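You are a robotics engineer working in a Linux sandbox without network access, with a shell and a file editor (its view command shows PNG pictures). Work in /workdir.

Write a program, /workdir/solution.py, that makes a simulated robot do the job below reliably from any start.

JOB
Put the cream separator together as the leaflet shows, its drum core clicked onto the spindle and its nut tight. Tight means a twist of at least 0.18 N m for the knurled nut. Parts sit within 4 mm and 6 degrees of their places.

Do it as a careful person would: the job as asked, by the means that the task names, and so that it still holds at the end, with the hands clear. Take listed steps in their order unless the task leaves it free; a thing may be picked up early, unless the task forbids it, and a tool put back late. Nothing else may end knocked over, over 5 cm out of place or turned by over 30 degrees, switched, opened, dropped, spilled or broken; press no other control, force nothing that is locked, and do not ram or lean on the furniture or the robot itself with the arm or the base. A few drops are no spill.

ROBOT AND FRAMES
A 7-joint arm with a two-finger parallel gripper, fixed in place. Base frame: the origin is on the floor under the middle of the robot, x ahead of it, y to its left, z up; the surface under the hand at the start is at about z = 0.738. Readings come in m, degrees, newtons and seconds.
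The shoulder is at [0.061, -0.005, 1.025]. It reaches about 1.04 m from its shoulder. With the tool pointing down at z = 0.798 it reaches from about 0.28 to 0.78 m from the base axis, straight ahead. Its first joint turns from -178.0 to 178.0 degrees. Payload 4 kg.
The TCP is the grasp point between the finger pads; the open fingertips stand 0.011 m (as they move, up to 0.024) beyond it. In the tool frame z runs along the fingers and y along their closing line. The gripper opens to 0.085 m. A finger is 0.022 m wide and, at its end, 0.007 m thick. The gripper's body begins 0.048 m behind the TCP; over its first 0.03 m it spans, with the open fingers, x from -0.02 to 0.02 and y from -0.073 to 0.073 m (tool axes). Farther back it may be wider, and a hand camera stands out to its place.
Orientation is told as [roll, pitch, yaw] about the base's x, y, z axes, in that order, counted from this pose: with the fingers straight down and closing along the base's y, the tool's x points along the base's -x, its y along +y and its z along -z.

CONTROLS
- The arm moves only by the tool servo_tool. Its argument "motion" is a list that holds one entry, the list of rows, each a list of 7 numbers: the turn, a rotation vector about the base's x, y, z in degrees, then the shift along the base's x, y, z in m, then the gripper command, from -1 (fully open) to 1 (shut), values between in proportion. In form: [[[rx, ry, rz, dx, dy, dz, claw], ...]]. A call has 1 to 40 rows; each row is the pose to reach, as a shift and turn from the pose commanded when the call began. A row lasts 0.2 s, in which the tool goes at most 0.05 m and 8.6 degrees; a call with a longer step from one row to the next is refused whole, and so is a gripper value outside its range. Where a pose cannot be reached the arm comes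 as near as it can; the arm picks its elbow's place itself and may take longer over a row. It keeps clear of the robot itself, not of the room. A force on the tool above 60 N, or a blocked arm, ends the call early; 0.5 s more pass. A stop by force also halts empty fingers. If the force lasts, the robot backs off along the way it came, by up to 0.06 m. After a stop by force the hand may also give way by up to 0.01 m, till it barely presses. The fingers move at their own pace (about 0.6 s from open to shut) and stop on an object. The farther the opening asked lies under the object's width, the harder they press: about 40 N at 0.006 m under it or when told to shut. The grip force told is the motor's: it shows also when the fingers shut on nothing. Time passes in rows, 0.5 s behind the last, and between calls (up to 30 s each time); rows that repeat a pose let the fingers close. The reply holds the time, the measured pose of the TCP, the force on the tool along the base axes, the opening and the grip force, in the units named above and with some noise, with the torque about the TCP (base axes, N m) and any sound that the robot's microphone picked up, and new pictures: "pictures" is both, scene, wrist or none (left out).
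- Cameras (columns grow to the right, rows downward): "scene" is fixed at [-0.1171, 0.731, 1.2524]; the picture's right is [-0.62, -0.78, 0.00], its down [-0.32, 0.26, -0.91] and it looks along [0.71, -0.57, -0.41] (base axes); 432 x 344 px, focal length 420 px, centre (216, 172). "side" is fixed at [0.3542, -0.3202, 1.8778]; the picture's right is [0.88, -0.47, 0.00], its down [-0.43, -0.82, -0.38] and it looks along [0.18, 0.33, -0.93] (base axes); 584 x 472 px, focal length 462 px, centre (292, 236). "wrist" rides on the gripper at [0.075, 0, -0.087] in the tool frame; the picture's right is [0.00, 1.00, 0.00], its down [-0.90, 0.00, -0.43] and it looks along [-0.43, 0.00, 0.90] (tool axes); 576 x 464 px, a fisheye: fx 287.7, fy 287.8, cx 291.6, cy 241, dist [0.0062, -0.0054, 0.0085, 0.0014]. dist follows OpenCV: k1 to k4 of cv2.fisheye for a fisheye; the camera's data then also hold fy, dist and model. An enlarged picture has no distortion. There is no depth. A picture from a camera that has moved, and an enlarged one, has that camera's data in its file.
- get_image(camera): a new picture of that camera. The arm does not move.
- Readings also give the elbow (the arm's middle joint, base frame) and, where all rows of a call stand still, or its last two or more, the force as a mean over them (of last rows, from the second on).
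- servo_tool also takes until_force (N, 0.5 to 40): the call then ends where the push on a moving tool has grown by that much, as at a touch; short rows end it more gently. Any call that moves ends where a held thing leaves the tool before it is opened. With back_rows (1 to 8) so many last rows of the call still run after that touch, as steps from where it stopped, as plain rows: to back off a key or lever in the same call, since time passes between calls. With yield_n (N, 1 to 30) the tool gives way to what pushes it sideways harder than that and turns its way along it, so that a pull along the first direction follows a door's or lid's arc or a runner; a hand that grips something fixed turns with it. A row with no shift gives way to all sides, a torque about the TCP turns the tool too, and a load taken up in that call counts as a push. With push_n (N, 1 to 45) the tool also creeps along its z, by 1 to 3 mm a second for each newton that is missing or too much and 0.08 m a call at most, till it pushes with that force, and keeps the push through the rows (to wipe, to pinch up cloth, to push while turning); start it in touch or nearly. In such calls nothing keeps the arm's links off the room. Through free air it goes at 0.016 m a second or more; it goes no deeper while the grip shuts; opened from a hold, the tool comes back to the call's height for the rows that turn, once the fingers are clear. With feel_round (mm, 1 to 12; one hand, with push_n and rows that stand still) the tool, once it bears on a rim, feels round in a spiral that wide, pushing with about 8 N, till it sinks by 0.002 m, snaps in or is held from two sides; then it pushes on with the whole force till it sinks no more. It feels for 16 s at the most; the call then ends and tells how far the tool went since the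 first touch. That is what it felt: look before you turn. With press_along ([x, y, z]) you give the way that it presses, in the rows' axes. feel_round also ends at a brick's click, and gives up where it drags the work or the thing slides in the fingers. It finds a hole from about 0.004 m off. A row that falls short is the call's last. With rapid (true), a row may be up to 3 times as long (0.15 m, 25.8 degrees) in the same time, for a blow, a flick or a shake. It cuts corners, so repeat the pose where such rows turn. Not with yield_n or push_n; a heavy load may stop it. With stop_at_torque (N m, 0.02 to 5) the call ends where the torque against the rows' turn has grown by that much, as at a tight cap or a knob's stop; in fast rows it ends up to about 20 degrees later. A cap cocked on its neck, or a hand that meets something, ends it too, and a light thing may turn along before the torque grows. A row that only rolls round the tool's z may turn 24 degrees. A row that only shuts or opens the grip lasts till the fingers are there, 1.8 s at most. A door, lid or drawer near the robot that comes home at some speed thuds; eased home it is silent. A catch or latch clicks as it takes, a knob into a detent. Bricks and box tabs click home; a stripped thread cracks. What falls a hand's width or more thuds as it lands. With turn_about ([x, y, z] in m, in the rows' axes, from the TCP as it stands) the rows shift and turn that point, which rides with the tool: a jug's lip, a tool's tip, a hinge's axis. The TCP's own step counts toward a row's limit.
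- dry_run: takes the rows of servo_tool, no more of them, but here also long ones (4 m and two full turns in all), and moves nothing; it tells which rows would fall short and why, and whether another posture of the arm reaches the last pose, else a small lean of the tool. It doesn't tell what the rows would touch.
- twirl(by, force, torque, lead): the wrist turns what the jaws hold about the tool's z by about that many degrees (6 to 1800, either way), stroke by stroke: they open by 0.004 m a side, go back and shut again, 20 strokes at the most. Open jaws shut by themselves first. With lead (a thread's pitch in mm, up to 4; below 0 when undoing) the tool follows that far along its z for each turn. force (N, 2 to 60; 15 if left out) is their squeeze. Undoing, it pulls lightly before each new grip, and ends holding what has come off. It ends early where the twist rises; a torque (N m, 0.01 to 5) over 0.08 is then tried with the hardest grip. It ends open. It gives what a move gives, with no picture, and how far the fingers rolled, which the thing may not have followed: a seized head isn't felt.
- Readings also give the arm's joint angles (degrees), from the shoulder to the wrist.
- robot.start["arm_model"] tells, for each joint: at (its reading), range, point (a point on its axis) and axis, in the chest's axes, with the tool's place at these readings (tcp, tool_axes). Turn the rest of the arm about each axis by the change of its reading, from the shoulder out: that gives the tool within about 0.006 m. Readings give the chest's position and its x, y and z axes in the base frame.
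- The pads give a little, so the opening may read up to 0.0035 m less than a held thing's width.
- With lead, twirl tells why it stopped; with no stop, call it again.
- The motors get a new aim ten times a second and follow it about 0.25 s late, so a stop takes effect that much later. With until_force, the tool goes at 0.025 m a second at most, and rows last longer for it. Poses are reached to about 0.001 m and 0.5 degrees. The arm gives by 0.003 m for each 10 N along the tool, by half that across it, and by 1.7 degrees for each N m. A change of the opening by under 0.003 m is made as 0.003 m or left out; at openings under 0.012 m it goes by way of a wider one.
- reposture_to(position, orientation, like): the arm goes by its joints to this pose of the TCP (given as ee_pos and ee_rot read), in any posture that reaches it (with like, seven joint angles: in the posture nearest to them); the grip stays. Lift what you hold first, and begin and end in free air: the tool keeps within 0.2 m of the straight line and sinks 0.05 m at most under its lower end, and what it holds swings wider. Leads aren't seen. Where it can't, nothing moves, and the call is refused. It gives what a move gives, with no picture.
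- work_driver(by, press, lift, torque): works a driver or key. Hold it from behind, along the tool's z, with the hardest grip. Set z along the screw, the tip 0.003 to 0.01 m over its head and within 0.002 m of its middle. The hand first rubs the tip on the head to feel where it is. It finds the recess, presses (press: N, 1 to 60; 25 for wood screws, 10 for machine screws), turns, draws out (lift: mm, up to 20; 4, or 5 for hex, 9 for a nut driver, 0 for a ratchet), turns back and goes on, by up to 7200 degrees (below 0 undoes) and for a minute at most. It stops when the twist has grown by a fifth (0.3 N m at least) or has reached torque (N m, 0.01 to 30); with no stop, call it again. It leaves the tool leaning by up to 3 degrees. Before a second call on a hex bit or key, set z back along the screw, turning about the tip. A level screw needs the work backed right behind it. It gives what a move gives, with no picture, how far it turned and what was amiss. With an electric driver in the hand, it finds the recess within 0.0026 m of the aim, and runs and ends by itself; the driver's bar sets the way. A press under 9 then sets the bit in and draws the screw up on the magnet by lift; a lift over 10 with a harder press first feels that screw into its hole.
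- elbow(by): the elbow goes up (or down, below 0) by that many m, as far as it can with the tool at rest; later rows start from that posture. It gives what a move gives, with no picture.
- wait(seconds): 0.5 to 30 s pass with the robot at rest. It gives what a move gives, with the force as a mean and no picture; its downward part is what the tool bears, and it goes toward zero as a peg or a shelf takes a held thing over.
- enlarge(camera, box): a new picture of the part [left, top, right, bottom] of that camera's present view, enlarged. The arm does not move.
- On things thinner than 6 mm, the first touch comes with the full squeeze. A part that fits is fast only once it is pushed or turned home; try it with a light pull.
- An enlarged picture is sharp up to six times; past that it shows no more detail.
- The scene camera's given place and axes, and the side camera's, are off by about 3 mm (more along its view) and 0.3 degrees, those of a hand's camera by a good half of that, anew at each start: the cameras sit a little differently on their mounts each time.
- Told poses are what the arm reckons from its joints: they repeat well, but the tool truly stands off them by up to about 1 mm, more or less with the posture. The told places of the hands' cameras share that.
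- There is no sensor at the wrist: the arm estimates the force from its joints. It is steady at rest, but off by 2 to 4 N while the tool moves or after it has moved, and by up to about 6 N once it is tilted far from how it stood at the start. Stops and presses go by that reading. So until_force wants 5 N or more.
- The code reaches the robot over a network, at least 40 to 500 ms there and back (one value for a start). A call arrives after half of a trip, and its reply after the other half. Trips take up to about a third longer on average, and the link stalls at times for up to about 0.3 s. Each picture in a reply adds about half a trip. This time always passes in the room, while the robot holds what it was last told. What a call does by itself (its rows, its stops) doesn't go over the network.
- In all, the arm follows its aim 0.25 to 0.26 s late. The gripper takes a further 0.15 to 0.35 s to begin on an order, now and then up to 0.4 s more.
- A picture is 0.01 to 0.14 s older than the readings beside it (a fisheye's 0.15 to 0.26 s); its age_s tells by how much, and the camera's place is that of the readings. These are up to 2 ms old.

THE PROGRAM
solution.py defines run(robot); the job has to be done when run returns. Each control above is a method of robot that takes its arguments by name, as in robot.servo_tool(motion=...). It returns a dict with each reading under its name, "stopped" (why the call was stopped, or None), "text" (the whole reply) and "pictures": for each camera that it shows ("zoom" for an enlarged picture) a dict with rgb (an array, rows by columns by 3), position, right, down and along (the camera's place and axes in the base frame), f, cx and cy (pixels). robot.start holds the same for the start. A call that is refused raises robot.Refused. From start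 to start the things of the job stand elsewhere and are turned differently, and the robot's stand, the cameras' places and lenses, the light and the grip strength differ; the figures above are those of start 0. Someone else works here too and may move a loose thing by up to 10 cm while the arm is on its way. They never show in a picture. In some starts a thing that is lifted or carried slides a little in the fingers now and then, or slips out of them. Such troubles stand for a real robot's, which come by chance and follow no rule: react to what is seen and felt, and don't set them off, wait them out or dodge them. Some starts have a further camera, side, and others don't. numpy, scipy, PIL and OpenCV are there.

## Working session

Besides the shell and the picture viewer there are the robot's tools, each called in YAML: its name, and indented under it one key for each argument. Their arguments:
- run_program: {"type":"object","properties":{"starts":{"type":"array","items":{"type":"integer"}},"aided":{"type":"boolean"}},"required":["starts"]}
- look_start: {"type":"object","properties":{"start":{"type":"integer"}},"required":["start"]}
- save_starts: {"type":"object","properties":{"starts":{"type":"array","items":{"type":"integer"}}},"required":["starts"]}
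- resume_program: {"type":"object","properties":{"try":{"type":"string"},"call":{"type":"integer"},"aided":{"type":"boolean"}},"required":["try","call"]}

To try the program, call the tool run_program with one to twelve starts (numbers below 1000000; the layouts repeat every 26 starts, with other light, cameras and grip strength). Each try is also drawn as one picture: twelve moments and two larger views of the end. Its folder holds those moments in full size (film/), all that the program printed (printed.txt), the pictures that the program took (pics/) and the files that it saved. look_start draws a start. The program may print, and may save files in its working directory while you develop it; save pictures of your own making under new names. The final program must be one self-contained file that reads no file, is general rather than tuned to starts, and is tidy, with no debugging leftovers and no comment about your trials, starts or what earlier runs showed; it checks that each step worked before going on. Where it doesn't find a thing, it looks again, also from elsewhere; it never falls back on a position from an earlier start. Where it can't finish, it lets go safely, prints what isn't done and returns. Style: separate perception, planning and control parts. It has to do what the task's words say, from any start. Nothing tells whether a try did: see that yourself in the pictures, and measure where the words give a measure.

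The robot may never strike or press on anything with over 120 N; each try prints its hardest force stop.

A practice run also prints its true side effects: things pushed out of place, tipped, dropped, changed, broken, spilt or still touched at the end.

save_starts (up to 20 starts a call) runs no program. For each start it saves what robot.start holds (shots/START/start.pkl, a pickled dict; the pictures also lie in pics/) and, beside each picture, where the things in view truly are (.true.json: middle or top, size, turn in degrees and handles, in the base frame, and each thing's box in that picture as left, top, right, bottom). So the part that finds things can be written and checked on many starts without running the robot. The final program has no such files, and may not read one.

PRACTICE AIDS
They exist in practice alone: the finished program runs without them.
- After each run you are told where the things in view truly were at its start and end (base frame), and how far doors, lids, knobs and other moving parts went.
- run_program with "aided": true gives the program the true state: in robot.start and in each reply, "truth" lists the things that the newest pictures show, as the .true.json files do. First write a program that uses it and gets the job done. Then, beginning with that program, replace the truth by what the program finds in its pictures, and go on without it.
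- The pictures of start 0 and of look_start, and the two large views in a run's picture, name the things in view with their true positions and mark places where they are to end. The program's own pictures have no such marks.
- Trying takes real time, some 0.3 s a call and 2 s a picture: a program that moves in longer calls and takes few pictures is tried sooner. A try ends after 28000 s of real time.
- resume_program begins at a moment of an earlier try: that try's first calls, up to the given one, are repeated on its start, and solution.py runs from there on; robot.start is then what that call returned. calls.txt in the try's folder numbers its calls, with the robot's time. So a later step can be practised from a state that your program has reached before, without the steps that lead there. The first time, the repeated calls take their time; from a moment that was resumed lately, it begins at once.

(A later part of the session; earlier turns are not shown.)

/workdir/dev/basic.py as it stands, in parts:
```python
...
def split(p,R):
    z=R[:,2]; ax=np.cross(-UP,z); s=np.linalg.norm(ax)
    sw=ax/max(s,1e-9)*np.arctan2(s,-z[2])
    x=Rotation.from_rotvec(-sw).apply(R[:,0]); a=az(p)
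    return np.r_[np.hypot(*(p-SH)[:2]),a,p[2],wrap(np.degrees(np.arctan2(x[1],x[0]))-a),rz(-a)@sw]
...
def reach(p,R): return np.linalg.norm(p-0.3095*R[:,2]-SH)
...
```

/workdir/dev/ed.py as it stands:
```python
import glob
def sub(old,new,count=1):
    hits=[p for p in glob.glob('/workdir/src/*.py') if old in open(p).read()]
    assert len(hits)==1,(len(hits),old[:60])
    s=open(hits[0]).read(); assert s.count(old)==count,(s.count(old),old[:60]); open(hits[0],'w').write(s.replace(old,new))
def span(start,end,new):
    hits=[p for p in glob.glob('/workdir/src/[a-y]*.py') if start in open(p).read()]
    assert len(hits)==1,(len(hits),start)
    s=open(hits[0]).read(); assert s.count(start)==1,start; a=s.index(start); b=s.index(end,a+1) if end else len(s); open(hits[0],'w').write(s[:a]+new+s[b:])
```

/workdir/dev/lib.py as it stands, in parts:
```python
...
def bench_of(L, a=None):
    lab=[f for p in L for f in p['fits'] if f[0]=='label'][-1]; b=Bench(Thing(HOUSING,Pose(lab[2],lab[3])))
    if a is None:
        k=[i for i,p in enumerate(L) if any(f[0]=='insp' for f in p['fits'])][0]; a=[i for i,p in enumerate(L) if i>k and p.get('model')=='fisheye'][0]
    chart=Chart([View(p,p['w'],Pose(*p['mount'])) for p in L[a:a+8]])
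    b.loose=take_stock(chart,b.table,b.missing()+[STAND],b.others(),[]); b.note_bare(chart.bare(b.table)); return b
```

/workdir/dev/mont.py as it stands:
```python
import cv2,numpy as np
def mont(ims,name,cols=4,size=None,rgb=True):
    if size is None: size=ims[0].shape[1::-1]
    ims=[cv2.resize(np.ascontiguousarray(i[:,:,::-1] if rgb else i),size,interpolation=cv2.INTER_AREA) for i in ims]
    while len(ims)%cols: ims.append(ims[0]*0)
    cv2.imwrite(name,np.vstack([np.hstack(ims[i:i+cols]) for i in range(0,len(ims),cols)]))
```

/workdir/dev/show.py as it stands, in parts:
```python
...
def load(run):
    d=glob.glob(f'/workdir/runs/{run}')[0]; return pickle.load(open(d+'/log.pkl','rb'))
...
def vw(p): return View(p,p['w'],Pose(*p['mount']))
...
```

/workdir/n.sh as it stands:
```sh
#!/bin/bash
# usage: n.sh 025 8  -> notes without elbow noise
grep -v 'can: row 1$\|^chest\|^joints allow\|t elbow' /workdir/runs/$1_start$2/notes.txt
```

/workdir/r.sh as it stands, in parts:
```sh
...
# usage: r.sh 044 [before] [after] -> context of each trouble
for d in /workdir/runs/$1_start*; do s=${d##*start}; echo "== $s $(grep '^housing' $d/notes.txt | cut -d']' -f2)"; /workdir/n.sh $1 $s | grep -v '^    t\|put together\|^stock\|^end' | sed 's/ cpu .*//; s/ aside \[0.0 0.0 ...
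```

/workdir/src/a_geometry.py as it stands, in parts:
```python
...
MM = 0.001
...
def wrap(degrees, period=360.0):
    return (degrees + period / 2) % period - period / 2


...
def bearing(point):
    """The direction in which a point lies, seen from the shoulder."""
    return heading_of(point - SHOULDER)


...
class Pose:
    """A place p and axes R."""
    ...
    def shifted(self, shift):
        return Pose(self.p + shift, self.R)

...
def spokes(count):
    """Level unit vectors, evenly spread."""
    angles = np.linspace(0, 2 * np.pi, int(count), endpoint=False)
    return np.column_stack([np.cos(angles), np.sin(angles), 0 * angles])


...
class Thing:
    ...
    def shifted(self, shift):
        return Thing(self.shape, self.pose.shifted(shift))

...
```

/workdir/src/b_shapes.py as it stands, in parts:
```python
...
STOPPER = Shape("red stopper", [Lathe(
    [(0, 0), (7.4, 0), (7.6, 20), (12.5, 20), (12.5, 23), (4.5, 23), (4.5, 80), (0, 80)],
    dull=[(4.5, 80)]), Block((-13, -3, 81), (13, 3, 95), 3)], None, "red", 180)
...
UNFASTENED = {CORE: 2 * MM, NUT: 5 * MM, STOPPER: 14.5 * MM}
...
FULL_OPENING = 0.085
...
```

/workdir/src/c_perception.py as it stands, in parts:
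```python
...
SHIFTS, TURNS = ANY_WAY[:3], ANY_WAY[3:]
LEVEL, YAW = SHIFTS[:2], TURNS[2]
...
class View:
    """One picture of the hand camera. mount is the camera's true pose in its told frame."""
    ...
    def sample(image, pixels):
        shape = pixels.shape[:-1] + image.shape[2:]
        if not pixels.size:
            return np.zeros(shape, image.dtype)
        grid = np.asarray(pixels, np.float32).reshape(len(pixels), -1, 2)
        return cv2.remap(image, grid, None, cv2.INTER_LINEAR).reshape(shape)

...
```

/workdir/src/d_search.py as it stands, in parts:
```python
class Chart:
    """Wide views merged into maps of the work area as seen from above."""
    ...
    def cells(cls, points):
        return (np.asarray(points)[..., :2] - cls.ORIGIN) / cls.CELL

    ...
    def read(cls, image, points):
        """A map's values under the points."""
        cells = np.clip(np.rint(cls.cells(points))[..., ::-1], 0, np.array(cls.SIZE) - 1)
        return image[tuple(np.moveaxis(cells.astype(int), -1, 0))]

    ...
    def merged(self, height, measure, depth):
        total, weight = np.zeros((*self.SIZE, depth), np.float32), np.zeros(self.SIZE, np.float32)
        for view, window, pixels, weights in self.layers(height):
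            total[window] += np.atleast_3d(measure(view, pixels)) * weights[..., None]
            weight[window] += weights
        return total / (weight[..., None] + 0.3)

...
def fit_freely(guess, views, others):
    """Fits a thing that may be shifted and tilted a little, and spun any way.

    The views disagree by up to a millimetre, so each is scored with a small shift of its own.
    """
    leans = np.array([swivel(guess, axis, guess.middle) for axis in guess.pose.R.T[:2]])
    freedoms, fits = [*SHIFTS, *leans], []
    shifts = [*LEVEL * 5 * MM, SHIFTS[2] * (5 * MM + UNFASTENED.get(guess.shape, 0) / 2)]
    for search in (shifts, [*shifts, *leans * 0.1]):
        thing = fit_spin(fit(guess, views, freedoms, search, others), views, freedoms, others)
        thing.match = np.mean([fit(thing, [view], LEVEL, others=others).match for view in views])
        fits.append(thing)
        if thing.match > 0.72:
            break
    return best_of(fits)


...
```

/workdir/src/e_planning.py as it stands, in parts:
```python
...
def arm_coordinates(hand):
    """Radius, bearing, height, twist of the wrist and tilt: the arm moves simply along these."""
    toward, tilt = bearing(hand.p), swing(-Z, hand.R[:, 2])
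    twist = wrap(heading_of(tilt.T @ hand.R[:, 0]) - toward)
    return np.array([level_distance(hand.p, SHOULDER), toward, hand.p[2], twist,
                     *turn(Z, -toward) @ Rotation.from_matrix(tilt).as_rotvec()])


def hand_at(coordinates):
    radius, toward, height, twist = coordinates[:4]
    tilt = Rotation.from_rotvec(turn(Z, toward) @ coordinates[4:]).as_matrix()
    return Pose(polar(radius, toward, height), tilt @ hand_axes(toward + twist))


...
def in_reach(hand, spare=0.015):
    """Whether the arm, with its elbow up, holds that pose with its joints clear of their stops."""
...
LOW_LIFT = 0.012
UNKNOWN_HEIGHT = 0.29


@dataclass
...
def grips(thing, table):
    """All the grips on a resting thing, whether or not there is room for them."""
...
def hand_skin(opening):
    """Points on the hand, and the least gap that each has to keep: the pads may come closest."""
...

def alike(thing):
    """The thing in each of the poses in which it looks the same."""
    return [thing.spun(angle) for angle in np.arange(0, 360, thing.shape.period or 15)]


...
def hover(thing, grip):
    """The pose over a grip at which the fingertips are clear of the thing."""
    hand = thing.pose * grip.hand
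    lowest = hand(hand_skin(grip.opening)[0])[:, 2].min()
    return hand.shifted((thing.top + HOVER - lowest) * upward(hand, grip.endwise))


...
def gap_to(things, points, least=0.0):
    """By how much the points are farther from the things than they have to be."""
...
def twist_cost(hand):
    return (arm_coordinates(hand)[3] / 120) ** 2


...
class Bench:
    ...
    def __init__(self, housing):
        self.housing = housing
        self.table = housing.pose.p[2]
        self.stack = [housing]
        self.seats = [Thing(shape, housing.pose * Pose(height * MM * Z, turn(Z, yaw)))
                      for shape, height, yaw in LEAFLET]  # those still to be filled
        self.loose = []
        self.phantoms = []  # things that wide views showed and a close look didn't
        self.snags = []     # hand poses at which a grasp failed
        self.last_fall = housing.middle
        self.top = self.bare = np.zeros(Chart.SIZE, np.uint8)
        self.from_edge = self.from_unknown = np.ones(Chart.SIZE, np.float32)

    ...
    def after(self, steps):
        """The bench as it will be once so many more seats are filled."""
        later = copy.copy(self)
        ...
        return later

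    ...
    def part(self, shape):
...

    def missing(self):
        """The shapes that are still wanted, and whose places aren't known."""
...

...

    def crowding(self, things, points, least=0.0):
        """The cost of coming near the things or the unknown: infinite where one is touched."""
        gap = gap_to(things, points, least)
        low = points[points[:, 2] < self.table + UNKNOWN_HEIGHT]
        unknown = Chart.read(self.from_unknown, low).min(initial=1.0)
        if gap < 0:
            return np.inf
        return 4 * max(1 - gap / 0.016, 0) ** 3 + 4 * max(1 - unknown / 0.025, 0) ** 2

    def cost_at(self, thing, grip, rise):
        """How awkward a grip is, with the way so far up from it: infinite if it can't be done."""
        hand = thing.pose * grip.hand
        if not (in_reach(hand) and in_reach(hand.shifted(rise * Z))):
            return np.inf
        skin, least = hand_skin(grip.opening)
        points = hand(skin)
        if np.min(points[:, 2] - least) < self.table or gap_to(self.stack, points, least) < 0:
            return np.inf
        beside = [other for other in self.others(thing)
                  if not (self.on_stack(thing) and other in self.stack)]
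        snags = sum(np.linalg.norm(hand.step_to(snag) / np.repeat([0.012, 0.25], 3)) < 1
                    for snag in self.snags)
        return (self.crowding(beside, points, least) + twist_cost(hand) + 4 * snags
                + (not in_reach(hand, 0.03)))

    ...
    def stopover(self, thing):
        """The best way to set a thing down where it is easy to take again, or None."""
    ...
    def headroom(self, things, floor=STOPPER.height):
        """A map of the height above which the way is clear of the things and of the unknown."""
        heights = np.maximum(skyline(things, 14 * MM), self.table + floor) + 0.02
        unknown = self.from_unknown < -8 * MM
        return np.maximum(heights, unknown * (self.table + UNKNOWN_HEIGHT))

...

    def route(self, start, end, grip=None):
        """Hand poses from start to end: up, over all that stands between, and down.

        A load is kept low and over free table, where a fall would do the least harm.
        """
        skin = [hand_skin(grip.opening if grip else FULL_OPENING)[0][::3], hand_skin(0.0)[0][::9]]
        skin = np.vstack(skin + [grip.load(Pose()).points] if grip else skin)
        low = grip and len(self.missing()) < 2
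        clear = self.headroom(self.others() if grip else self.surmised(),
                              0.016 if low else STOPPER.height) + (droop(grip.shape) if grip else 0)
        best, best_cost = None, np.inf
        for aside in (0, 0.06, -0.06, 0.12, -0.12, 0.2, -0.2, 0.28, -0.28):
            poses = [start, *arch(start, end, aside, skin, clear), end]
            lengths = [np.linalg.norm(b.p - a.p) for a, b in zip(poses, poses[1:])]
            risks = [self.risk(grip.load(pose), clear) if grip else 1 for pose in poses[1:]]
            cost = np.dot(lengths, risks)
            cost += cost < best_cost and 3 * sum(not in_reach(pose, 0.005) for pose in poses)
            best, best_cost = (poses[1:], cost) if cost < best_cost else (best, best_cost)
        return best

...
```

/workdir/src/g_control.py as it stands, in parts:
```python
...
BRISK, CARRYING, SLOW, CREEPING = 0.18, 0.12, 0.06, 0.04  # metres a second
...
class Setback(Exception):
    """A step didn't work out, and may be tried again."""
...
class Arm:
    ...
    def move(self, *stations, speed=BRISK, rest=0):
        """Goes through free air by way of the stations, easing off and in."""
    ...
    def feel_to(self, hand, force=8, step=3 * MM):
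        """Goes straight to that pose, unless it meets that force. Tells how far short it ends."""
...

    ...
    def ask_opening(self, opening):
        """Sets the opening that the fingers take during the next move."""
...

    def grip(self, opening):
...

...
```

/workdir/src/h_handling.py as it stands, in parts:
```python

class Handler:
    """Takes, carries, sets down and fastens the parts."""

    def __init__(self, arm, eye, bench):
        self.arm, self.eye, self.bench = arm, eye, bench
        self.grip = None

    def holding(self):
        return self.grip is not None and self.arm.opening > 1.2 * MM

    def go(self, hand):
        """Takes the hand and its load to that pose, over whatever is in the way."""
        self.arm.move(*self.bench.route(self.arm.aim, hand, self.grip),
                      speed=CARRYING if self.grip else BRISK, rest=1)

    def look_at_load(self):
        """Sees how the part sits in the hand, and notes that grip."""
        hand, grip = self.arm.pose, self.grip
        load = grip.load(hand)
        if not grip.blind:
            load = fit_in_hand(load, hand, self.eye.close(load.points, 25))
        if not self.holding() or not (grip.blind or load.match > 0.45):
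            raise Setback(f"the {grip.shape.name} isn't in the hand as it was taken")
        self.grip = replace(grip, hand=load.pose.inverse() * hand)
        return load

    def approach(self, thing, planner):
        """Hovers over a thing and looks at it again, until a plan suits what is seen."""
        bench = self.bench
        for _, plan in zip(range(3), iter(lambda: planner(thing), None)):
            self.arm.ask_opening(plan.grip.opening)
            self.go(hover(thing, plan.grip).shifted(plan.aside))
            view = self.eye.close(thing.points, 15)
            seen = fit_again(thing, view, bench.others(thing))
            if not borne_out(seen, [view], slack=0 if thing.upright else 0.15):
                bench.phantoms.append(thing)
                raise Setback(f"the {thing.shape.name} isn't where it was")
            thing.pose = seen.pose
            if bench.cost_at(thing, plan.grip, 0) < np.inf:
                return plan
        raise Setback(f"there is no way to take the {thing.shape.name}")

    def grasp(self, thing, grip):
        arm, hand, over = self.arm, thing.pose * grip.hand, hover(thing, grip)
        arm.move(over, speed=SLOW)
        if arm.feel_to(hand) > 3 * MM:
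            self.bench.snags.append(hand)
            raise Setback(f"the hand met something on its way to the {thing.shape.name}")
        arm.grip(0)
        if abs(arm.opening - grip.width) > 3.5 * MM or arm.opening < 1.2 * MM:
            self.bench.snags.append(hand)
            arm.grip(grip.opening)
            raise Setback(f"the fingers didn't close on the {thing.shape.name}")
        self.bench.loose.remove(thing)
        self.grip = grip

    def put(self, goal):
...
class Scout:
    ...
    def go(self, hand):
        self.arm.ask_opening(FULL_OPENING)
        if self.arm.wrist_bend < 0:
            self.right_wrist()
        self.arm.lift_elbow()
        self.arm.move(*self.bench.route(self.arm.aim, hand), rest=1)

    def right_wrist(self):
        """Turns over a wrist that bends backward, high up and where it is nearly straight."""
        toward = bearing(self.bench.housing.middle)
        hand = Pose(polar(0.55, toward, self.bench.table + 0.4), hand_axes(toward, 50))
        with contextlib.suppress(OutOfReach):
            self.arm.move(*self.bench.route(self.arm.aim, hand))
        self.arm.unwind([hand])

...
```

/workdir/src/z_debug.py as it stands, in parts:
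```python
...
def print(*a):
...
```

```bash
cd /workdir && ./n.sh 046 70 | sed -n '165,$p' | grep -v '^    t' | sed 's/ cpu .*//; s/ aside \[0.0 0.0 0.0\]//; s/; the commanded.*//' | cut -c1-150 | head -75; ls runs/046_start70/film; grep ' 51[0-9]\.' runs/046_start70/calls.txt
```

```text
stock 51 hopper 221,573 0.59 spout 119,370 0.44 spout 709,-70 0.56 chamber 398,468 0.52 float 334,271 0.70 stand 608,115 0.69 stopper 574,399 0.41
  insp red stopper 59 [5.7 7.3 0.8] tilt 94.24 yaw -0.27 m 0.70
plan float chamber n 9 r0.58 tw66 lean0 -> r0.53 tw-3 lean0 aside [-39.4 21.7 0.0] cost 4.23
plan orange float n 10 r0.39 tw30 lean0 -> r0.53 tw-3 lean0 cost 0.06
stopover red stopper tilt 94.24 r0.70 tw11 lean20 -> r0.46 tw-121 lean20 [504.3 119.1 750.1] tilt 94.24 w 9.00 cost 40.84
stopover red stopper tilt 94.24 r0.70 tw11 lean20 -> r0.46 tw-121 lean20 [504.3 119.1 750.1] tilt 94.24 w 9.00 cost 40.84
  seen 61 [-0.2 0.3 0.0] -0.14 m 0.82
!! Setback: stopped in row 36: the held thing left the tool
  insp milk spout 62 [6.4 -0.3 -7.8] tilt 10.82 yaw -0.63 m 0.25
unwind True [20.0 -13.7 -16.2 122.2 -9.1 46.3 11.0]
stock 64 hopper 221,573 0.61 spout 119,370 0.50 spout 710,-70 0.57 chamber 398,467 0.50 float 334,272 0.60 stand 608,115 0.69 stopper 500,207 0.42
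  insp red stopper 72 [0.4 -1.0 0.3] tilt 94.51 yaw 0.07 m 0.81
plan float chamber n 9 r0.58 tw66 lean0 -> r0.53 tw-3 lean0 aside [-39.5 21.6 0.0] cost 4.12
plan orange float n 10 r0.39 tw30 lean0 -> r0.53 tw-3 lean0 cost 0.06
stopover red stopper tilt 94.51 r0.47 tw88 lean20 -> r0.45 tw-118 lean75 [514.3 72.0 788.7] tilt 0.00 w 32.00 cost 3.17
stopover red stopper tilt 94.51 r0.47 tw88 lean20 -> r0.45 tw-118 lean75 [514.3 72.0 788.7] tilt 0.00 w 32.00 cost 3.17
  seen 74 [-0.7 -0.1 0.0] 0.17 m 0.80
  held 75 [-0.1 -0.2 -0.5] [-1.5 -1.1 -0.8] m 0.80
plan milk spout n 7 r0.43 tw67 lean30 -> r0.48 tw-43 lean30 cost 2.94
  seen 76 [0.6 -1.4 0.9] 0.00 m 0.84
  held 77 [-0.4 0.0 1.5] [-2.4 -0.3 -1.3] m 0.75
  insp milk spout 78 [-0.1 -0.8 -0.1] tilt 0.45 yaw -0.04 m 0.87
plan cream spout n 8 r0.64 tw14 lean0 -> r0.56 tw-24 lean0 cost 0.05
  seen 80 [-0.4 -0.2 -0.2] -0.14 m 0.82
  held 81 [0.8 -0.3 0.7] [5.4 0.1 1.0] m 0.85
  insp cream spout 82 [0.7 0.1 -0.1] tilt 0.20 yaw -0.04 m 0.84
plan float chamber n 9 r0.58 tw66 lean0 -> r0.53 tw-3 lean0 aside [-39.5 21.6 0.0] cost 4.12
  seen 84 [-0.6 -0.2 0.4] 0.00 m 0.95
  held 85 [1.0 -0.5 -0.1] [0.2 -0.3 0.0] m 0.96
  insp float chamber 86 [-0.5 -1.0 0.1] tilt 0.04 yaw 0.00 m 0.89
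  tube 88 0.21 m 0.36
  tube 89 0.15 m 0.35
  insp float chamber 90 [-0.5 -0.9 0.2] tilt 0.05 yaw 0.00 m 0.92
plan orange float n 10 r0.39 tw30 lean0 -> r0.53 tw-3 lean0 cost 0.06
  seen 92 [-0.2 -0.8 0.0] 0.00 m 0.96
  held 93 [0.2 -0.1 -0.8] [0.1 0.3 0.0] m 0.90
  insp orange float 94 [0.3 -0.9 0.1] tilt 0.26 yaw -0.00 m 0.99
plan milk hopper n 11 r0.56 tw-22 lean14 -> r0.54 tw6 lean14 cost 0.50
  seen 96 [-0.6 0.0 0.2] 0.00 m 0.94
  held 97 [0.8 -0.3 -0.8] [-0.5 -0.5 -0.0] m 0.87
  insp milk hopper 98 [0.7 -0.0 -0.6] tilt 0.31 yaw -0.00 m 0.84
  tube 100 0.30 m 0.37
  tube 101 -0.54 m 0.46
  peer 102 [-0.2 -0.5 0.0]
  insp milk hopper 103 [0.2 -0.1 0.0] tilt 0.05 yaw -0.00 m 0.95
plan red stopper n 12 r0.46 tw60 lean0 -> r0.53 tw12 lean0 cost 0.26
  seen 105 [-2.2 -2.2 0.0] -1.58 m 0.98
!! Setback: stopped in row 12: the held thing left the tool
  insp red stopper 106 [1.7 -1.8 -6.4] tilt 7.22 yaw 15.21 m 0.35
unwind True [36.0 -11.4 -4.1 109.5 -1.9 56.7 2.4]
stock 108 stand 608,115 0.62 stopper 585,174 0.39
  insp red stopper 116 [1.7 -0.3 -2.3] tilt 94.36 yaw 0.06 m 0.78
  tube 117 0.47 m 0.36
  tube 118 -0.56 m 0.32
  peer 119 [-0.2 -0.5 0.0]
  insp milk hopper 120 [0.4 -0.0 -0.2] tilt 0.15 yaw 0.00 m 0.95
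stopover red stopper tilt 94.36 r0.58 tw-129 lean30 -> r0.59 tw59 lean30 [645.0 0.0 750.1] tilt 94.36 w 9.00 cost 8.29
  seen 122 [-0.5 4.1 0.0] -0.25 m 0.74
  held 123 [2.5 -0.1 -2.4] [-0.6 4.3 0.0] m 0.92
  insp red stopper 124 [5.3 -1.0 -8.6] tilt 10.26 yaw -1.37 m 0.36
unwind True [33.3 -5.4 -6.8 104.5 -1.3 55.9 1.6]
stock 126 stand 608,115 0.66 stopper 671,43 0.41
  insp red stopper 134 [1.4 -0.1 -0.6] tilt 94.32 yaw -0.51 m 0.76
stopover red stopper tilt 94.32 r0.56 tw-116 lean20 -> r0.55 tw62 lean74 [620.0 0.0 788.7] tilt 0.00 w 32.00 cost 2.88
  seen 136 [0.3 0.2 0.0] 0.03 m 0.95
  held 137 [-0.1 -0.0 0.2] [-0.5 -0.2 -0.7] m 0.96
plan red stopper n 12 r0.56 tw60 lean0 -> r0.53 tw12 lean0 cost 0.26
  seen 138 [-1.0 -1.1 0.0] -0.14 m 0.95
!! Setback: stopped in row 6: the held thing left the tool
  insp red stopper 139 [0.2 -0.7 -8.5] tilt 1.82 yaw 27.74 m 0.26
unwind True [38.4 -15.5 -2.8 112.1 -1.5 58.4 1.6]
stock 141 stand 608,115 0.62 stopper 605,12 0.45
  tube 149 0.24 m 0.34
  tube 150 -0.51 m 0.36
  peer 151 [0.0 -0.5 0.0]
00_0s.png
01_41s.png
02_80s.png
03_146s.png
04_208s.png
05_294s.png
06_456s.png
07_634s.png
08_839s.png
09_1038s.png
10_1216s.png
11_1409s.png
191 514.3 s servo_tool
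192 516.4 s servo_tool
193 517.9 s elbow
```

View /workdir/runs/046_start70/film.png

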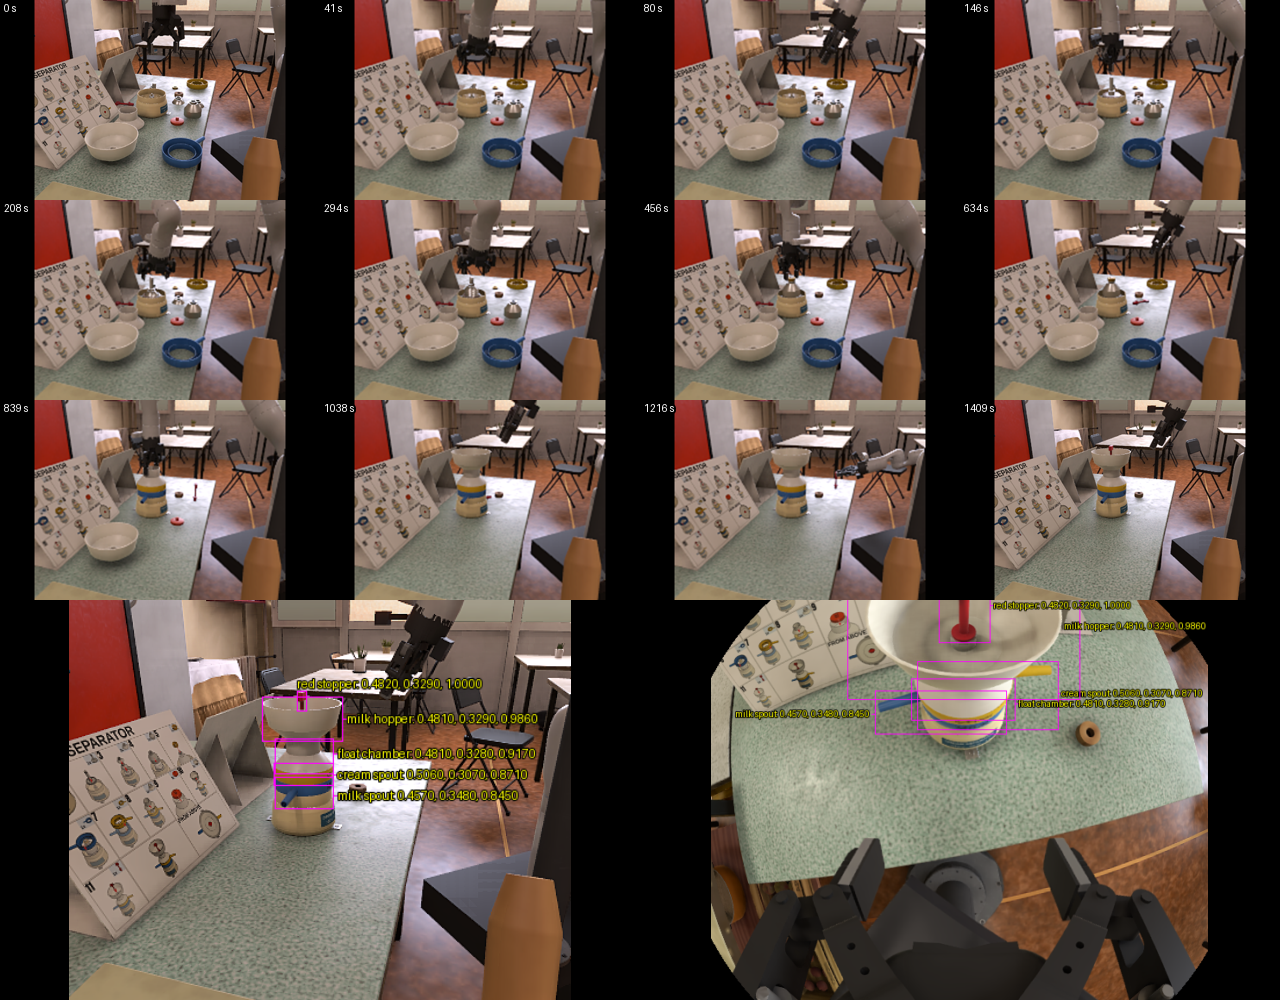

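```bash
cd /workdir/dev && cat lib.py show.py | head -70; grep '^stock\|^housing' ../runs/046_start70/notes.txt | head -3
```

```text
import glob,pickle,time
for _f in sorted(glob.glob('/workdir/src/[a-y]_*.py')): exec(compile(open(_f).read(),_f,'exec'))
from mont import mont
def mountpose(m): return Pose(np.array(m[:3])*1e-3,Rotation.from_rotvec(np.array(m[3:])*1e-3).as_matrix())
def draw(view,things,others=(),scale=1):
    im=cv2.resize(view.rgb.astype(np.uint8),None,fx=scale,fy=scale,interpolation=cv2.INTER_CUBIC)
    for t in things:
        for tr in lay_over(t,[view],[o for o in others if o is not t]):
            for p,h in zip(tr.pixels,tr.hits()): cv2.circle(im,(int((p[0]+.5)*scale*8-4),int((p[1]+.5)*scale*8-4)),7,(0,255,0) if h else (255,0,255),-1,cv2.LINE_AA,3)
    return im
def bench_of(L, a=None):
    lab=[f for p in L for f in p['fits'] if f[0]=='label'][-1]; b=Bench(Thing(HOUSING,Pose(lab[2],lab[3])))
    if a is None:
        k=[i for i,p in enumerate(L) if any(f[0]=='insp' for f in p['fits'])][0]; a=[i for i,p in enumerate(L) if i>k and p.get('model')=='fisheye'][0]
    chart=Chart([View(p,p['w'],Pose(*p['mount'])) for p in L[a:a+8]])
    b.loose=take_stock(chart,b.table,b.missing()+[STAND],b.others(),[]); b.note_bare(chart.bare(b.table)); return b
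from lib import *
import sys
def load(run):
    d=glob.glob(f'/workdir/runs/{run}')[0]; return pickle.load(open(d+'/log.pkl','rb'))
SH={s.name:s for s in list(globals().values()) if isinstance(s,Shape)}
def vw(p): return View(p,p['w'],Pose(*p['mount']))
if __name__=='__main__':
    L=load(sys.argv[1]); ims=[]; sel=sys.argv[2].split(','); size=int(sys.argv[3]) if len(sys.argv)>3 else 320
    for i,p in enumerate(L):
        if str(i) in sel or any(f[0] in sel for f in p['fits']):
            im=draw(vw(p),[Thing(SH[f[1]],Pose(f[2],f[3])) for f in p['fits'][-1:] if len(sys.argv)<5])
            im=cv2.copyMakeBorder(im,0,576-im.shape[0],0,576-im.shape[1],0)
            cv2.putText(im,f"{i} "+' '.join('%s %.2f'%(f[0],f[4]) for f in p['fits'][-1:]),(5,28),0,1,(255,255,0),2); ims.append(im)
    mont(ims,'/workdir/my/t.jpg',min(len(ims),1800//size),(size,size))
housing [481.9 328.6 739.7] -130.00 1.17 1.00
stock 10 hopper 221,573 0.58 spout 119,370 0.46 spout 711,-70 0.57 chamber 397,467 0.54 float 334,272 0.63 hood 374,170 0.55 stand 608,115 0.70 disc 452,94 0.52 disc 531,161 0.51 disc 758,207 0.48 nut 729,75 0.65 core 616,260 0.52 stopper 569,392 0.43 cpu 8.67
stock 51 hopper 221,573 0.59 spout 119,370 0.44 spout 709,-70 0.56 chamber 398,468 0.52 float 334,271 0.70 stand 608,115 0.69 stopper 574,399 0.41 cpu 5.28
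```

```bash
cd /workdir/dev && cat > _t.py <<'E'
from show import *
L=load('046_start70'); b=bench_of(L); chart=Chart([vw(p) for p in L[10:18]])
rgb=chart.merged(b.table,lambda v,at:View.sample(v.rgb,at),3); rgb=np.clip(rgb*1.2,0,255).astype(np.uint8)
for m,c in ((b.from_unknown<0,(255,0,0)),(b.from_unknown<-.008,(255,128,0))):
    cs,_=cv2.findContours(m.astype(np.uint8),cv2.RETR_LIST,cv2.CHAIN_APPROX_NONE); cv2.drawContours(rgb,cs,-1,c,1)
hand=Pose([.627,.4578,.9955],hand_at([.72,39,1,11,0,-.52,0]).R)
for p in Chart.cells(hand(hand_skin(.044)[0])[::6]).astype(int): cv2.circle(rgb,p.tolist(),0,(0,0,255),-1)
c=Chart.cells([.58,.42]).astype(int); crop=rgb[c[1]-170:c[1]+170,c[0]-170:c[0]+170][::-1]
mont([cv2.resize(crop,(576,576)),*[cv2.copyMakeBorder(L[i]['rgb'],0,576-464,0,0,0) for i in (10,15)]],'/workdir/my/t.jpg',3,(576,576))
E
python3 _t.py; cd ..; ./n.sh 046 70 | grep -B3 -A8 'seen 61' | cut -c1-130
```

```text
stopover red stopper tilt 94.24 r0.70 tw11 lean20 -> r0.46 tw-121 lean20 [504.3 119.1 750.1] tilt 94.24 w 9.00 cost 40.84 cpu 5.80
stopover red stopper tilt 94.24 r0.70 tw11 lean20 -> r0.46 tw-121 lean20 [504.3 119.1 750.1] tilt 94.24 w 9.00 cost 40.84 cpu 5.90
    t 595.00 n 13  p [596.2 421.4 814.8] err [0.4 -0.3 0.2] F [-2.5 -0.4 1.0] w 18.6  
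  seen 61 [-0.2 0.3 0.0] -0.14 m 0.82
    t 596.30 n 1  p [595.3 422.0 814.1] err [-0.3 0.1 -0.5] F [-1.7 -0.4 1.2] w 18.6  
    t 600.10 n 15 feel p [605.0 434.6 772.3] err [0.1 0.4 -0.0] F [-2.3 -0.8 -0.3] w 18.6  
    t 601.60 n 1  p [604.8 434.7 772.1] err [-0.1 0.5 -0.2] F [-2.2 -0.9 -0.3] w 8.7  
    t 603.60 n 6  p [605.2 434.5 795.2] err [0.3 0.3 0.9] F [-2.8 -1.7 -2.5] w 8.7  
    t 611.50 n 40  p [519.3 144.6 811.3] err [14.7 23.4 15.4] F [0.2 -0.5 1.4] w 0.0 stopped in row 36: the held thing left the to
!! Setback: stopped in row 36: the held thing left the tool; the commanded pose is now the measured one.
    t 613.70 n 7  p [519.6 144.6 841.9] err [0.3 -0.0 0.6] F [-1.5 -1.1 -0.7] w 0.0  
    t 619.50 n 17  p [378.1 350.8 984.8] err [0.3 -0.1 0.3] F [-0.7 -2.8 -1.5] w 85.1  
```

View /workdir/my/t.jpg

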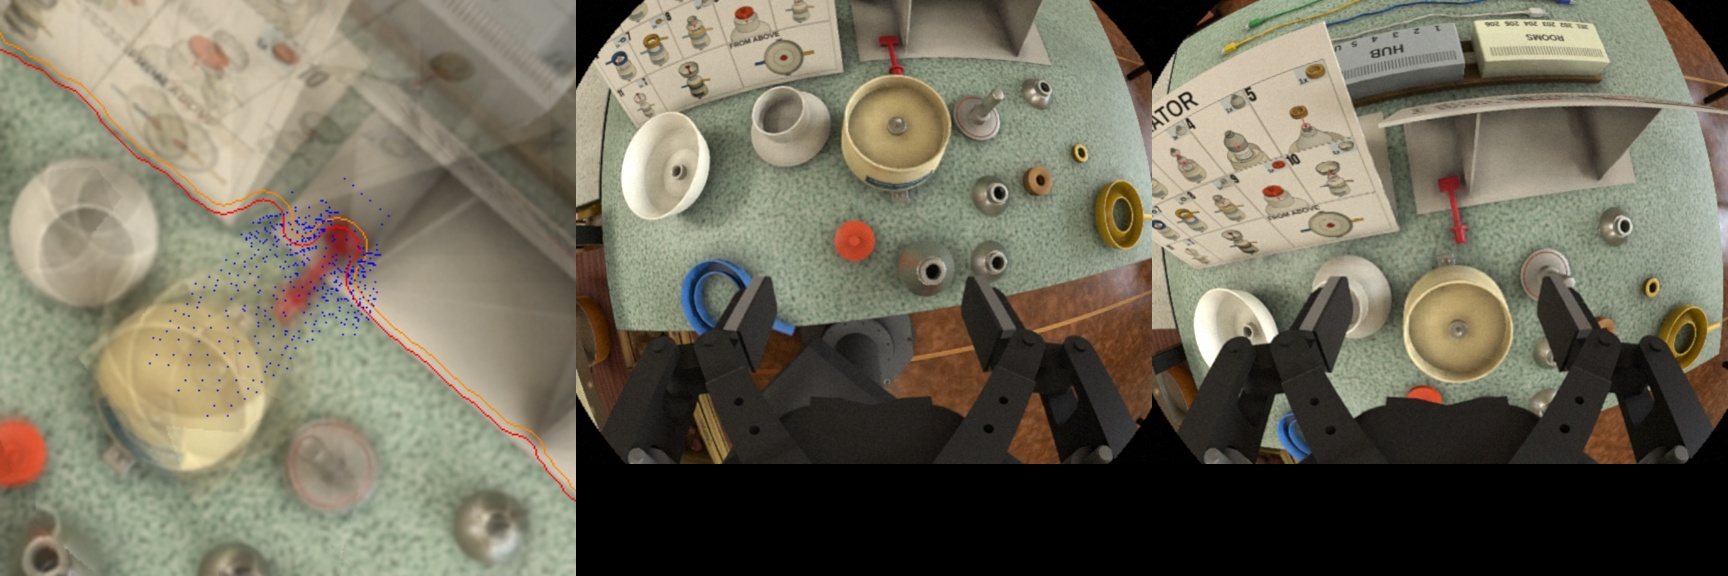

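```bash
cd /workdir/dev && cat > _t.py <<'E'
from show import *
L=load('046_start70'); b=bench_of(L)
fits=[(i,f) for i,p in enumerate(L) for f in p['fits'] if f[1]=='red stopper' and i<62]
for i,f in fits: print(i,f[0],np.round(f[2]*1e3,1),np.round(f[3][:,2],3),np.round(f[3][:,0],3),round(f[4],2))
b=b.after(6); st=b.part(STOPPER)
for i,f in (fits[0],fits[2],fits[-1]):
    st.pose=Pose(f[2],f[3]); print('---',i, np.round(st.middle*1e3))
    out=[]
    for g in grips(st,b.table):
        h=st.pose*g.hand; up=hover(st,g).p-h.p; c=b.cost_at(st,g,up[2]); sk,le=hand_skin(g.opening)
        if c<np.inf: out.append((round(c+g.cost,1),g.width,g.opening,np.round(arm_coordinates(h)[[0,3,5]],2).tolist(),round(gap_to([st],h(sk),le/5)*1e3,1),round(float(Chart.read(b.from_unknown,h(sk)).min())*1e3)))
    for o in sorted(out)[:5]: print(o)
E
python3 _t.py
```

```text
18 insp [569.1 391.1 753.9] [ 0.636  0.77  -0.055] [-0.77   0.638  0.024] 0.73
19 insp [569.1 391.1 753.9] [ 0.636  0.77  -0.055] [-0.77   0.638  0.024] 0.73
59 insp [574.8 398.4 754.7] [ 0.639  0.766 -0.074] [-0.767  0.641  0.02 ] 0.7
60 insp [574.8 398.4 754.7] [ 0.639  0.766 -0.074] [-0.767  0.641  0.02 ] 0.7
61 pick [574.6 398.6 754.7] [ 0.64   0.764 -0.074] [-0.765  0.643  0.02 ] 0.82
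--- 18 [600. 429. 751.]
(np.float64(29.3), 0.032, 0.046, [0.72, 11.04, -0.51], np.float64(6.5), -39)
(np.float64(30.3), 0.032, 0.038, [0.72, 11.04, -0.51], np.float64(2.5), -39)
(np.float64(31.8), 0.009000000000000001, 0.019000000000000003, [0.69, 11.82, -0.17], np.float64(4.7), -42)
(np.float64(32.8), 0.009000000000000001, 0.015000000000000001, [0.69, 11.82, -0.17], np.float64(2.7), -42)
(np.float64(44.3), 0.032, 0.046, [0.72, 11.14, -0.34], np.float64(6.5), -57)
--- 59 [606. 436. 751.]
(np.float64(27.3), 0.009000000000000001, 0.019000000000000003, [0.7, 11.35, -0.34], np.float64(4.7), -33)
(np.float64(28.3), 0.009000000000000001, 0.015000000000000001, [0.7, 11.35, -0.34], np.float64(2.7), -33)
(np.float64(34.4), 0.032, 0.046, [0.73, 10.7, -0.51], np.float64(6.5), -46)
(np.float64(35.4), 0.032, 0.038, [0.73, 10.7, -0.51], np.float64(2.5), -46)
(np.float64(38.0), 0.009000000000000001, 0.019000000000000003, [0.7, 11.41, -0.17], np.float64(4.7), -49)
--- 61 [606. 436. 751.]
(np.float64(27.2), 0.009000000000000001, 0.019000000000000003, [0.7, 11.2, -0.34], np.float64(4.7), -33)
(np.float64(28.2), 0.009000000000000001, 0.015000000000000001, [0.7, 11.2, -0.34], np.float64(2.7), -33)
(np.float64(34.4), 0.032, 0.046, [0.73, 10.55, -0.51], np.float64(6.5), -46)
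(np.float64(35.4), 0.032, 0.038, [0.73, 10.55, -0.51], np.float64(2.5), -46)
(np.float64(38.0), 0.009000000000000001, 0.019000000000000003, [0.7, 11.25, -0.17], np.float64(4.7), -49)
```

```bash
cd /workdir/dev && cat > _t.py <<'E'
from show import *
L=load('046_start70'); b=bench_of(L); chart=Chart([vw(p) for p in L[14:17]])
f=[f for p in L[61:62] for f in p['fits']][-1]
b=b.after(6); st=b.part(STOPPER); st.pose=Pose(f[2],f[3]); plan=b.stopover(st)
h1=Pose([.627,.4578,.9955],hand_at([.72,39,1,11,0,-.52,0]).R); h2=hover(st,plan.grip); h3=st.pose*plan.grip.hand
for p in b.route(h3.shifted(.022*Z),(plan.goal.pose*plan.grip.hand).shifted(.03*Z),plan.grip)[:12:2]: print(np.round(arm_coordinates(p)[:4],3))
ims=[]
for z in (.22,.24,.26):
    rgb=chart.merged(b.table+z,lambda v,at:View.sample(v.rgb,at),3); rgb=np.clip(rgb*1.3,0,255).astype(np.uint8)
    for h,w,col in ((h1,.044,(0,0,255)),(h3,.009,(255,0,0))):
        cv2.polylines(rgb,[cv2.convexHull(Chart.cells(h(hand_skin(w)[0])).astype(np.int32))],True,col)
        cv2.circle(rgb,Chart.cells(h([.011,0,.02])).astype(int).tolist(),2,col,-1)
    c=Chart.cells([.62,.45]).astype(int); ims.append(cv2.resize(rgb[c[1]-90:c[1]+90,c[0]-90:c[0]+90][::-1],(450,450)))
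mont(ims,'/workdir/my/t.jpg',3,(450,450))
E
python3 _t.py
```

```text
[ 0.697 38.551  1.063 11.201]
[ 0.687 37.62   1.065  5.932]
[ 0.678 36.688  1.066  0.662]
[ 0.668 35.756  1.068 -4.608]
[ 0.659 34.824  1.044 -9.878]
[  0.65   33.892   1.02  -15.148]
```

View /workdir/my/t.jpg

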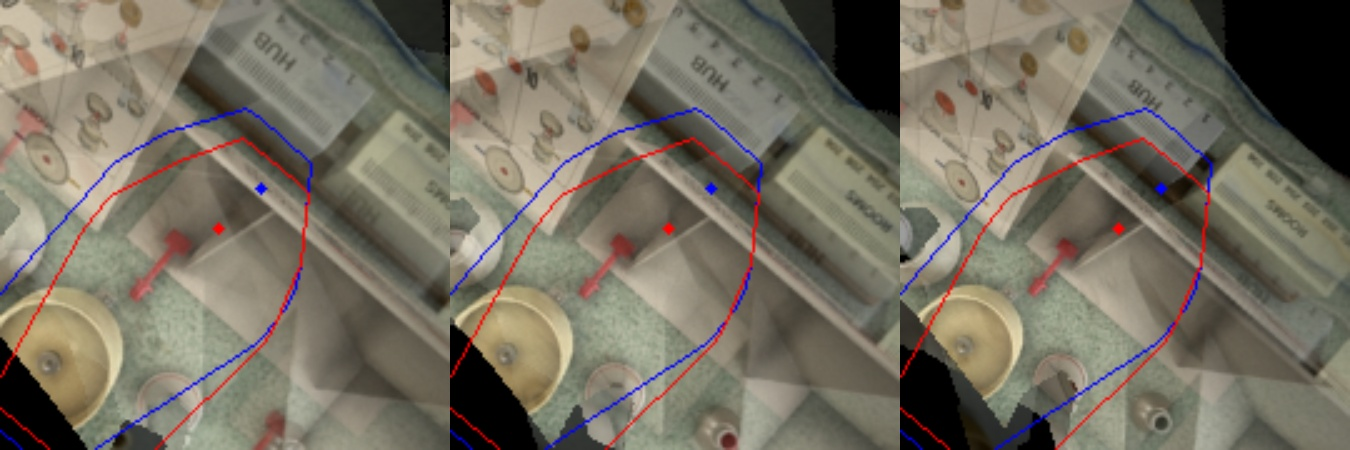

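```bash
cd /workdir/dev && cat > _e.py <<'E'
from ed import *
sub('''    shifts = [*LEVEL * 5 * MM, SHIFTS[2] * (5 * MM + UNFASTENED.get(guess.shape, 0) / 2)]
''','''    reach = 5 * MM + UNFASTENED.get(guess.shape, 0) / 2 * Z
    shifts = reach[:, None] * guess.pose.R.T @ SHIFTS
''')
sub('''def alike(thing):''','''def moving_skin(grip):
    """Points on the hand and on its load; without one, on the fingers both open and shut."""
    skins = [hand_skin(grip.opening if grip else FULL_OPENING)[0][::3], hand_skin(0.0)[0][::9]]
    return np.vstack(skins + [grip.load(Pose()).points] if grip else skins)


def alike(thing):''')
span('''    def crowding(self''','''    def cost_at(''','''    def gap_to_unknown(self, points):
        low = points[points[:, 2] < self.table + UNKNOWN_HEIGHT]
        return Chart.read(self.from_unknown, low).min(initial=1.0)

    def crowding(self, things, points, least=0.0):
        """The cost of coming near the things or the unknown: infinite where one is touched."""
        gap, unknown = gap_to(things, points, least), self.gap_to_unknown(points)
        if gap < 0:
            return np.inf
        return 4 * max(1 - gap / 0.016, 0) ** 3 + 4 * max(1 - unknown / 0.025, 0) ** 2

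''')
sub('''        return (self.crowding(beside, points, least) + twist_cost(hand) + 4 * snags
''','''        return (self.crowding(beside, points, least) * (1 + snags) + 4 * snags + twist_cost(hand)
''')
sub('''        unknown = self.from_unknown < -8 * MM
''','''        unknown = self.from_unknown < -FRINGE
''')
sub('''UNKNOWN_HEIGHT = 0.29
''','''UNKNOWN_HEIGHT = 0.29
FRINGE = 0.008  # how far the map of the unknown may overstate it
''')
sub('''    def route(self, start, end, grip=None):''','''    def porch(self, hand, grip):
        """The pose from which a hand slants in among the unknown, which may overhang. None if it
        keeps out of that."""
        points, others = hand(moving_skin(grip)), self.others()
        depth = -self.gap_to_unknown(points)
        ways = sorted(depth * (2 * Z + spokes(12)), key=lambda way: -self.gap_to_unknown(points + way))
        for way in ways[:5] if depth > FRINGE else ():
            passed = np.vstack([points + share * way for share in (0.4, 0.7, 1)])
            if in_reach(hand.shifted(way)) and gap_to(others, passed) > 0:
                return hand.shifted(way)
        return None

    def route(self, start, end, grip):''')
sub('''        skin = [hand_skin(grip.opening if grip else FULL_OPENING)[0][::3], hand_skin(0.0)[0][::9]]
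        skin = np.vstack(skin + [grip.load(Pose()).points] if grip else skin)
        low = grip and len(self.missing()) < 2
''','''        skin, low = moving_skin(grip), grip and len(self.missing()) < 2
''')
sub('''class Handler:''','''def travel(arm, bench, hand, grip=None):
    """Takes the hand and its load to that pose: over what is known, and by feel among the rest."""
    leaving, entering = (bench.porch(pose, grip) for pose in (arm.aim, hand))
    if leaving:
        arm.feel_to(leaving)
    arm.move(*bench.route(arm.aim, entering or hand, grip), speed=CARRYING if grip else BRISK,
             rest=1)
    if entering and arm.feel_to(hand) > 3 * MM:
        raise Setback("something is in the hand's way")


class Handler:''')
span('''    def go(self, hand):
        """Takes the hand and its load''','''    def look_at_load''','''    def go(self, hand):
        travel(self.arm, self.bench, hand, self.grip)

''')
sub('''        self.arm.move(*self.bench.route(self.arm.aim, hand), rest=1)
''','''        travel(self.arm, self.bench, hand)
''')
sub('''            self.arm.move(*self.bench.route(self.arm.aim, hand))
''','''            travel(self.arm, self.bench, hand)
''')
sub('''            self.arm.ask_opening(plan.grip.opening)
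''','''            bench.snags.append(thing.pose * plan.grip.hand)
            self.arm.ask_opening(plan.grip.opening)
''')
sub('''            self.bench.snags.append(hand)
''','',2)
sub('''        self.bench.loose.remove(thing)
        self.grip = grip
''','''        self.bench.snags.pop()
        self.bench.loose.remove(thing)
        self.grip = grip
''')
sub('''# hand poses at which a grasp failed''','''# the hand poses of grasps that were begun and haven't succeeded''')
E
python3 _e.py; cd ..; awk 'length>100{print FILENAME": "FNR}' src/[a-y]*.py; python3 - <<'E'
import json,glob
names=set()
for f in glob.glob('/workdir/shots/*/pics/*.true.json')[:40]:
    d=json.load(open(f)); d=d if isinstance(d,list) else d.get('things',d)
    for t in d: names.add(t['name'] if isinstance(t,dict) else t)
print(names)
E
```

```text
src/e_planning.py: 511
{'drum hood', 'milk hopper', 'float chamber', 'separator leaflet', 'red stopper', 'orange float', 'drum core', 'knurled nut', 'wiring chart', 'cone disc', 'milk spout', 'cream spout'}
```

```bash
cd /workdir/dev && cat > _e.py <<'E'
from ed import *
sub('''        ways = sorted(depth * (2 * Z + spokes(12)), key=lambda way: -self.gap_to_unknown(points + way))
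''','''        ways = sorted(depth * (2 * Z + spokes(12)),
                      key=lambda way: -self.gap_to_unknown(points + way))
''')
E
python3 _e.py; cat > _t.py <<'E'
from show import *
import json
def true_yaw(s):
    out={}
    for f in glob.glob(f'/workdir/shots/{s%26}/pics/*.true.json'):
        d=json.load(open(f)); d=d if isinstance(d,list) else d.get('things',d)
        for t in d:
            if t['name'] in('separator leaflet','wiring chart'): out[t['name'][:3]]=[v for k,v in t.items() if 'turn' in k][0]
    return out
keep=[]
for d in sorted(glob.glob('/workdir/runs/04[46]_start*')):
    s=int(d.split('start')[1]); L=load(d.split('/')[-1])
    p=[p for p in L if any(f[0]=='label' for f in p['fits'])][-1]; f=p['fits'][-1]; keep.append((s,p,L[-1]['mount'],true_yaw(s)))
    print(s,round(Pose(f[2],f[3]).yaw,1),{k:round(wrap(v-Pose(f[2],f[3]).yaw,90),1) for k,v in true_yaw(s).items()}, 'off view', round(wrap(Pose(f[2],f[3]).yaw+180-bearing(f[2]))))
pickle.dump(keep,open('/workdir/my/labels.pkl','wb'))
E
python3 _t.py
```

```text
35 -95.0 {} off view 32
36 -136.0 {} off view 7
37 -150.0 {} off view -7
38 -120.0 {} off view 4
39 -148.0 {} off view 8
40 -125.0 {} off view 16
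34 -171.0 {} off view 15
41 -125.0 {} off view 8
42 -127.0 {} off view 17
43 -143.0 {} off view 18
45 -133.0 {} off view 10
46 -134.0 {} off view 10
47 -131.0 {} off view 16
48 -124.0 {} off view 19
49 -132.0 {} off view 16
50 -133.0 {} off view 20Traceback (most recent call last):
  File "/workdir/dev/_t.py", line 13, in <module>
    p=[p for p in L if any(f[0]=='label' for f in p['fits'])][-1]; f=p['fits'][-1]; keep.append((s,p,L[-1]['mount'],true_yaw(s)))
                                                                                                                    ~~~~~~~~^^^
  File "/workdir/dev/_t.py", line 8, in true_yaw
    if t['name'] in('separator leaflet','wiring chart'): out[t['name'][:3]]=[v for k,v in t.items() if 'turn' in k][0]
                                                                            ~~~~~~~~~~~~~~~~~~~~~~~~~~~~~~~~~~~~~~~^^^
IndexError: list index out of range
```

```bash
cd /workdir && grep -l 'leaflet\|wiring' shots/*/pics/*.true.json | tr '\n' ' '; python3 - <<'E'
import json
d=json.load(open('/workdir/shots/25/pics/000_scene.true.json'))
print(str(d)[:700])
for t in (d if isinstance(d,list) else d['things']):
    if 'leaflet' in t['name'] or 'chart' in t['name']: print(t)
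E
cd dev; python3 showm.py 430 raw 046s45:2 046s51:2 046s43:2 044s35:2 2>&1 | tail -3; cat showm.py | head -20
```

```text
shots/25/pics/000_scene.true.json shots/25/pics/000_side.true.json shots/25/pics/000_wrist.true.json shots/3/pics/000_scene.true.json shots/3/pics/000_side.true.json shots/3/pics/000_wrist.true.json shots/7/pics/000_scene.true.json shots/7/pics/000_side.true.json shots/7/pics/000_wrist.true.json {'time_s': 0.0, 'things': [{'name': 'cone disc', 'centre': [0.43, 0.123, 0.749], 'size': [0.07, 0.066, 0.03], 'yaw': 4.0, 'tilt': 0, 'foot_top_z': [0.734, 0.764], 'box': [187, 205, 218, 228]}, {'name': 'cone disc', 'centre': [0.5, 0.047, 0.749], 'size': [0.07, 0.066, 0.03], 'yaw': 52.0, 'tilt': 0, 'foot_top_z': [0.734, 0.764], 'box': [206, 228, 239, 255]}, {'name': 'cone disc', 'centre': [0.593, 0.003, 0.749], 'size': [0.07, 0.066, 0.03], 'yaw': -79.0, 'tilt': 0, 'foot_top_z': [0.734, 0.764], 'box': [245, 248, 281, 278]}, {'name': 'drum hood', 'centre': [0.315, 0.207, 0.769], 'size': [0.081, 0.081, 0.069], 'yaw': 72.0, 'tilt': 0, 'foot_top_z': [0.734, 0.803], 'box': [152, 167, 186, 203]}, {'
{'name': 'wiring chart', 'centre': [0.754, 0.419, 0.856], 'size': [0.38, 0.169, 0.244], 'yaw': 141.0, 'tilt': 0, 'foot_top_z': [0.734, 0.978], 'box': [286, 75, 432, 225]}
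{'name': 'separator leaflet', 'centre': [0.415, 0.684, 0.867], 'size': [0.42, 0.193, 0.265], 'yaw': -39.0, 'tilt': 0, 'foot_top_z': [0.734, 1.0], 'box': [198, 45, 323, 162]}
from show import *
# usage: showm.py size raw|fit run:idx,idx run:idx ...
size=int(sys.argv[1]); ims=[]
for a in sys.argv[3:]:
    run,idx=a.split(':'); L=load(run.replace('s','_start'))
    for i in map(int,idx.split(',')):
        p=L[i]
        im=draw(vw(p),[Thing(SH[f[1]],Pose(f[2],f[3])) for f in p['fits'][-1:] if sys.argv[2]=='fit'])
        im=cv2.copyMakeBorder(im,0,576-im.shape[0],0,576-im.shape[1],0)
        cv2.putText(im,f"{run} {i} "+' '.join('%s %.2f'%(f[0],f[4]) for f in p['fits'][-1:]),(5,28),0,1,(255,255,0),2); ims.append(im)
    del L
mont(ims,'/workdir/my/t.jpg',min(len(ims),1800//size),(size,size))
```

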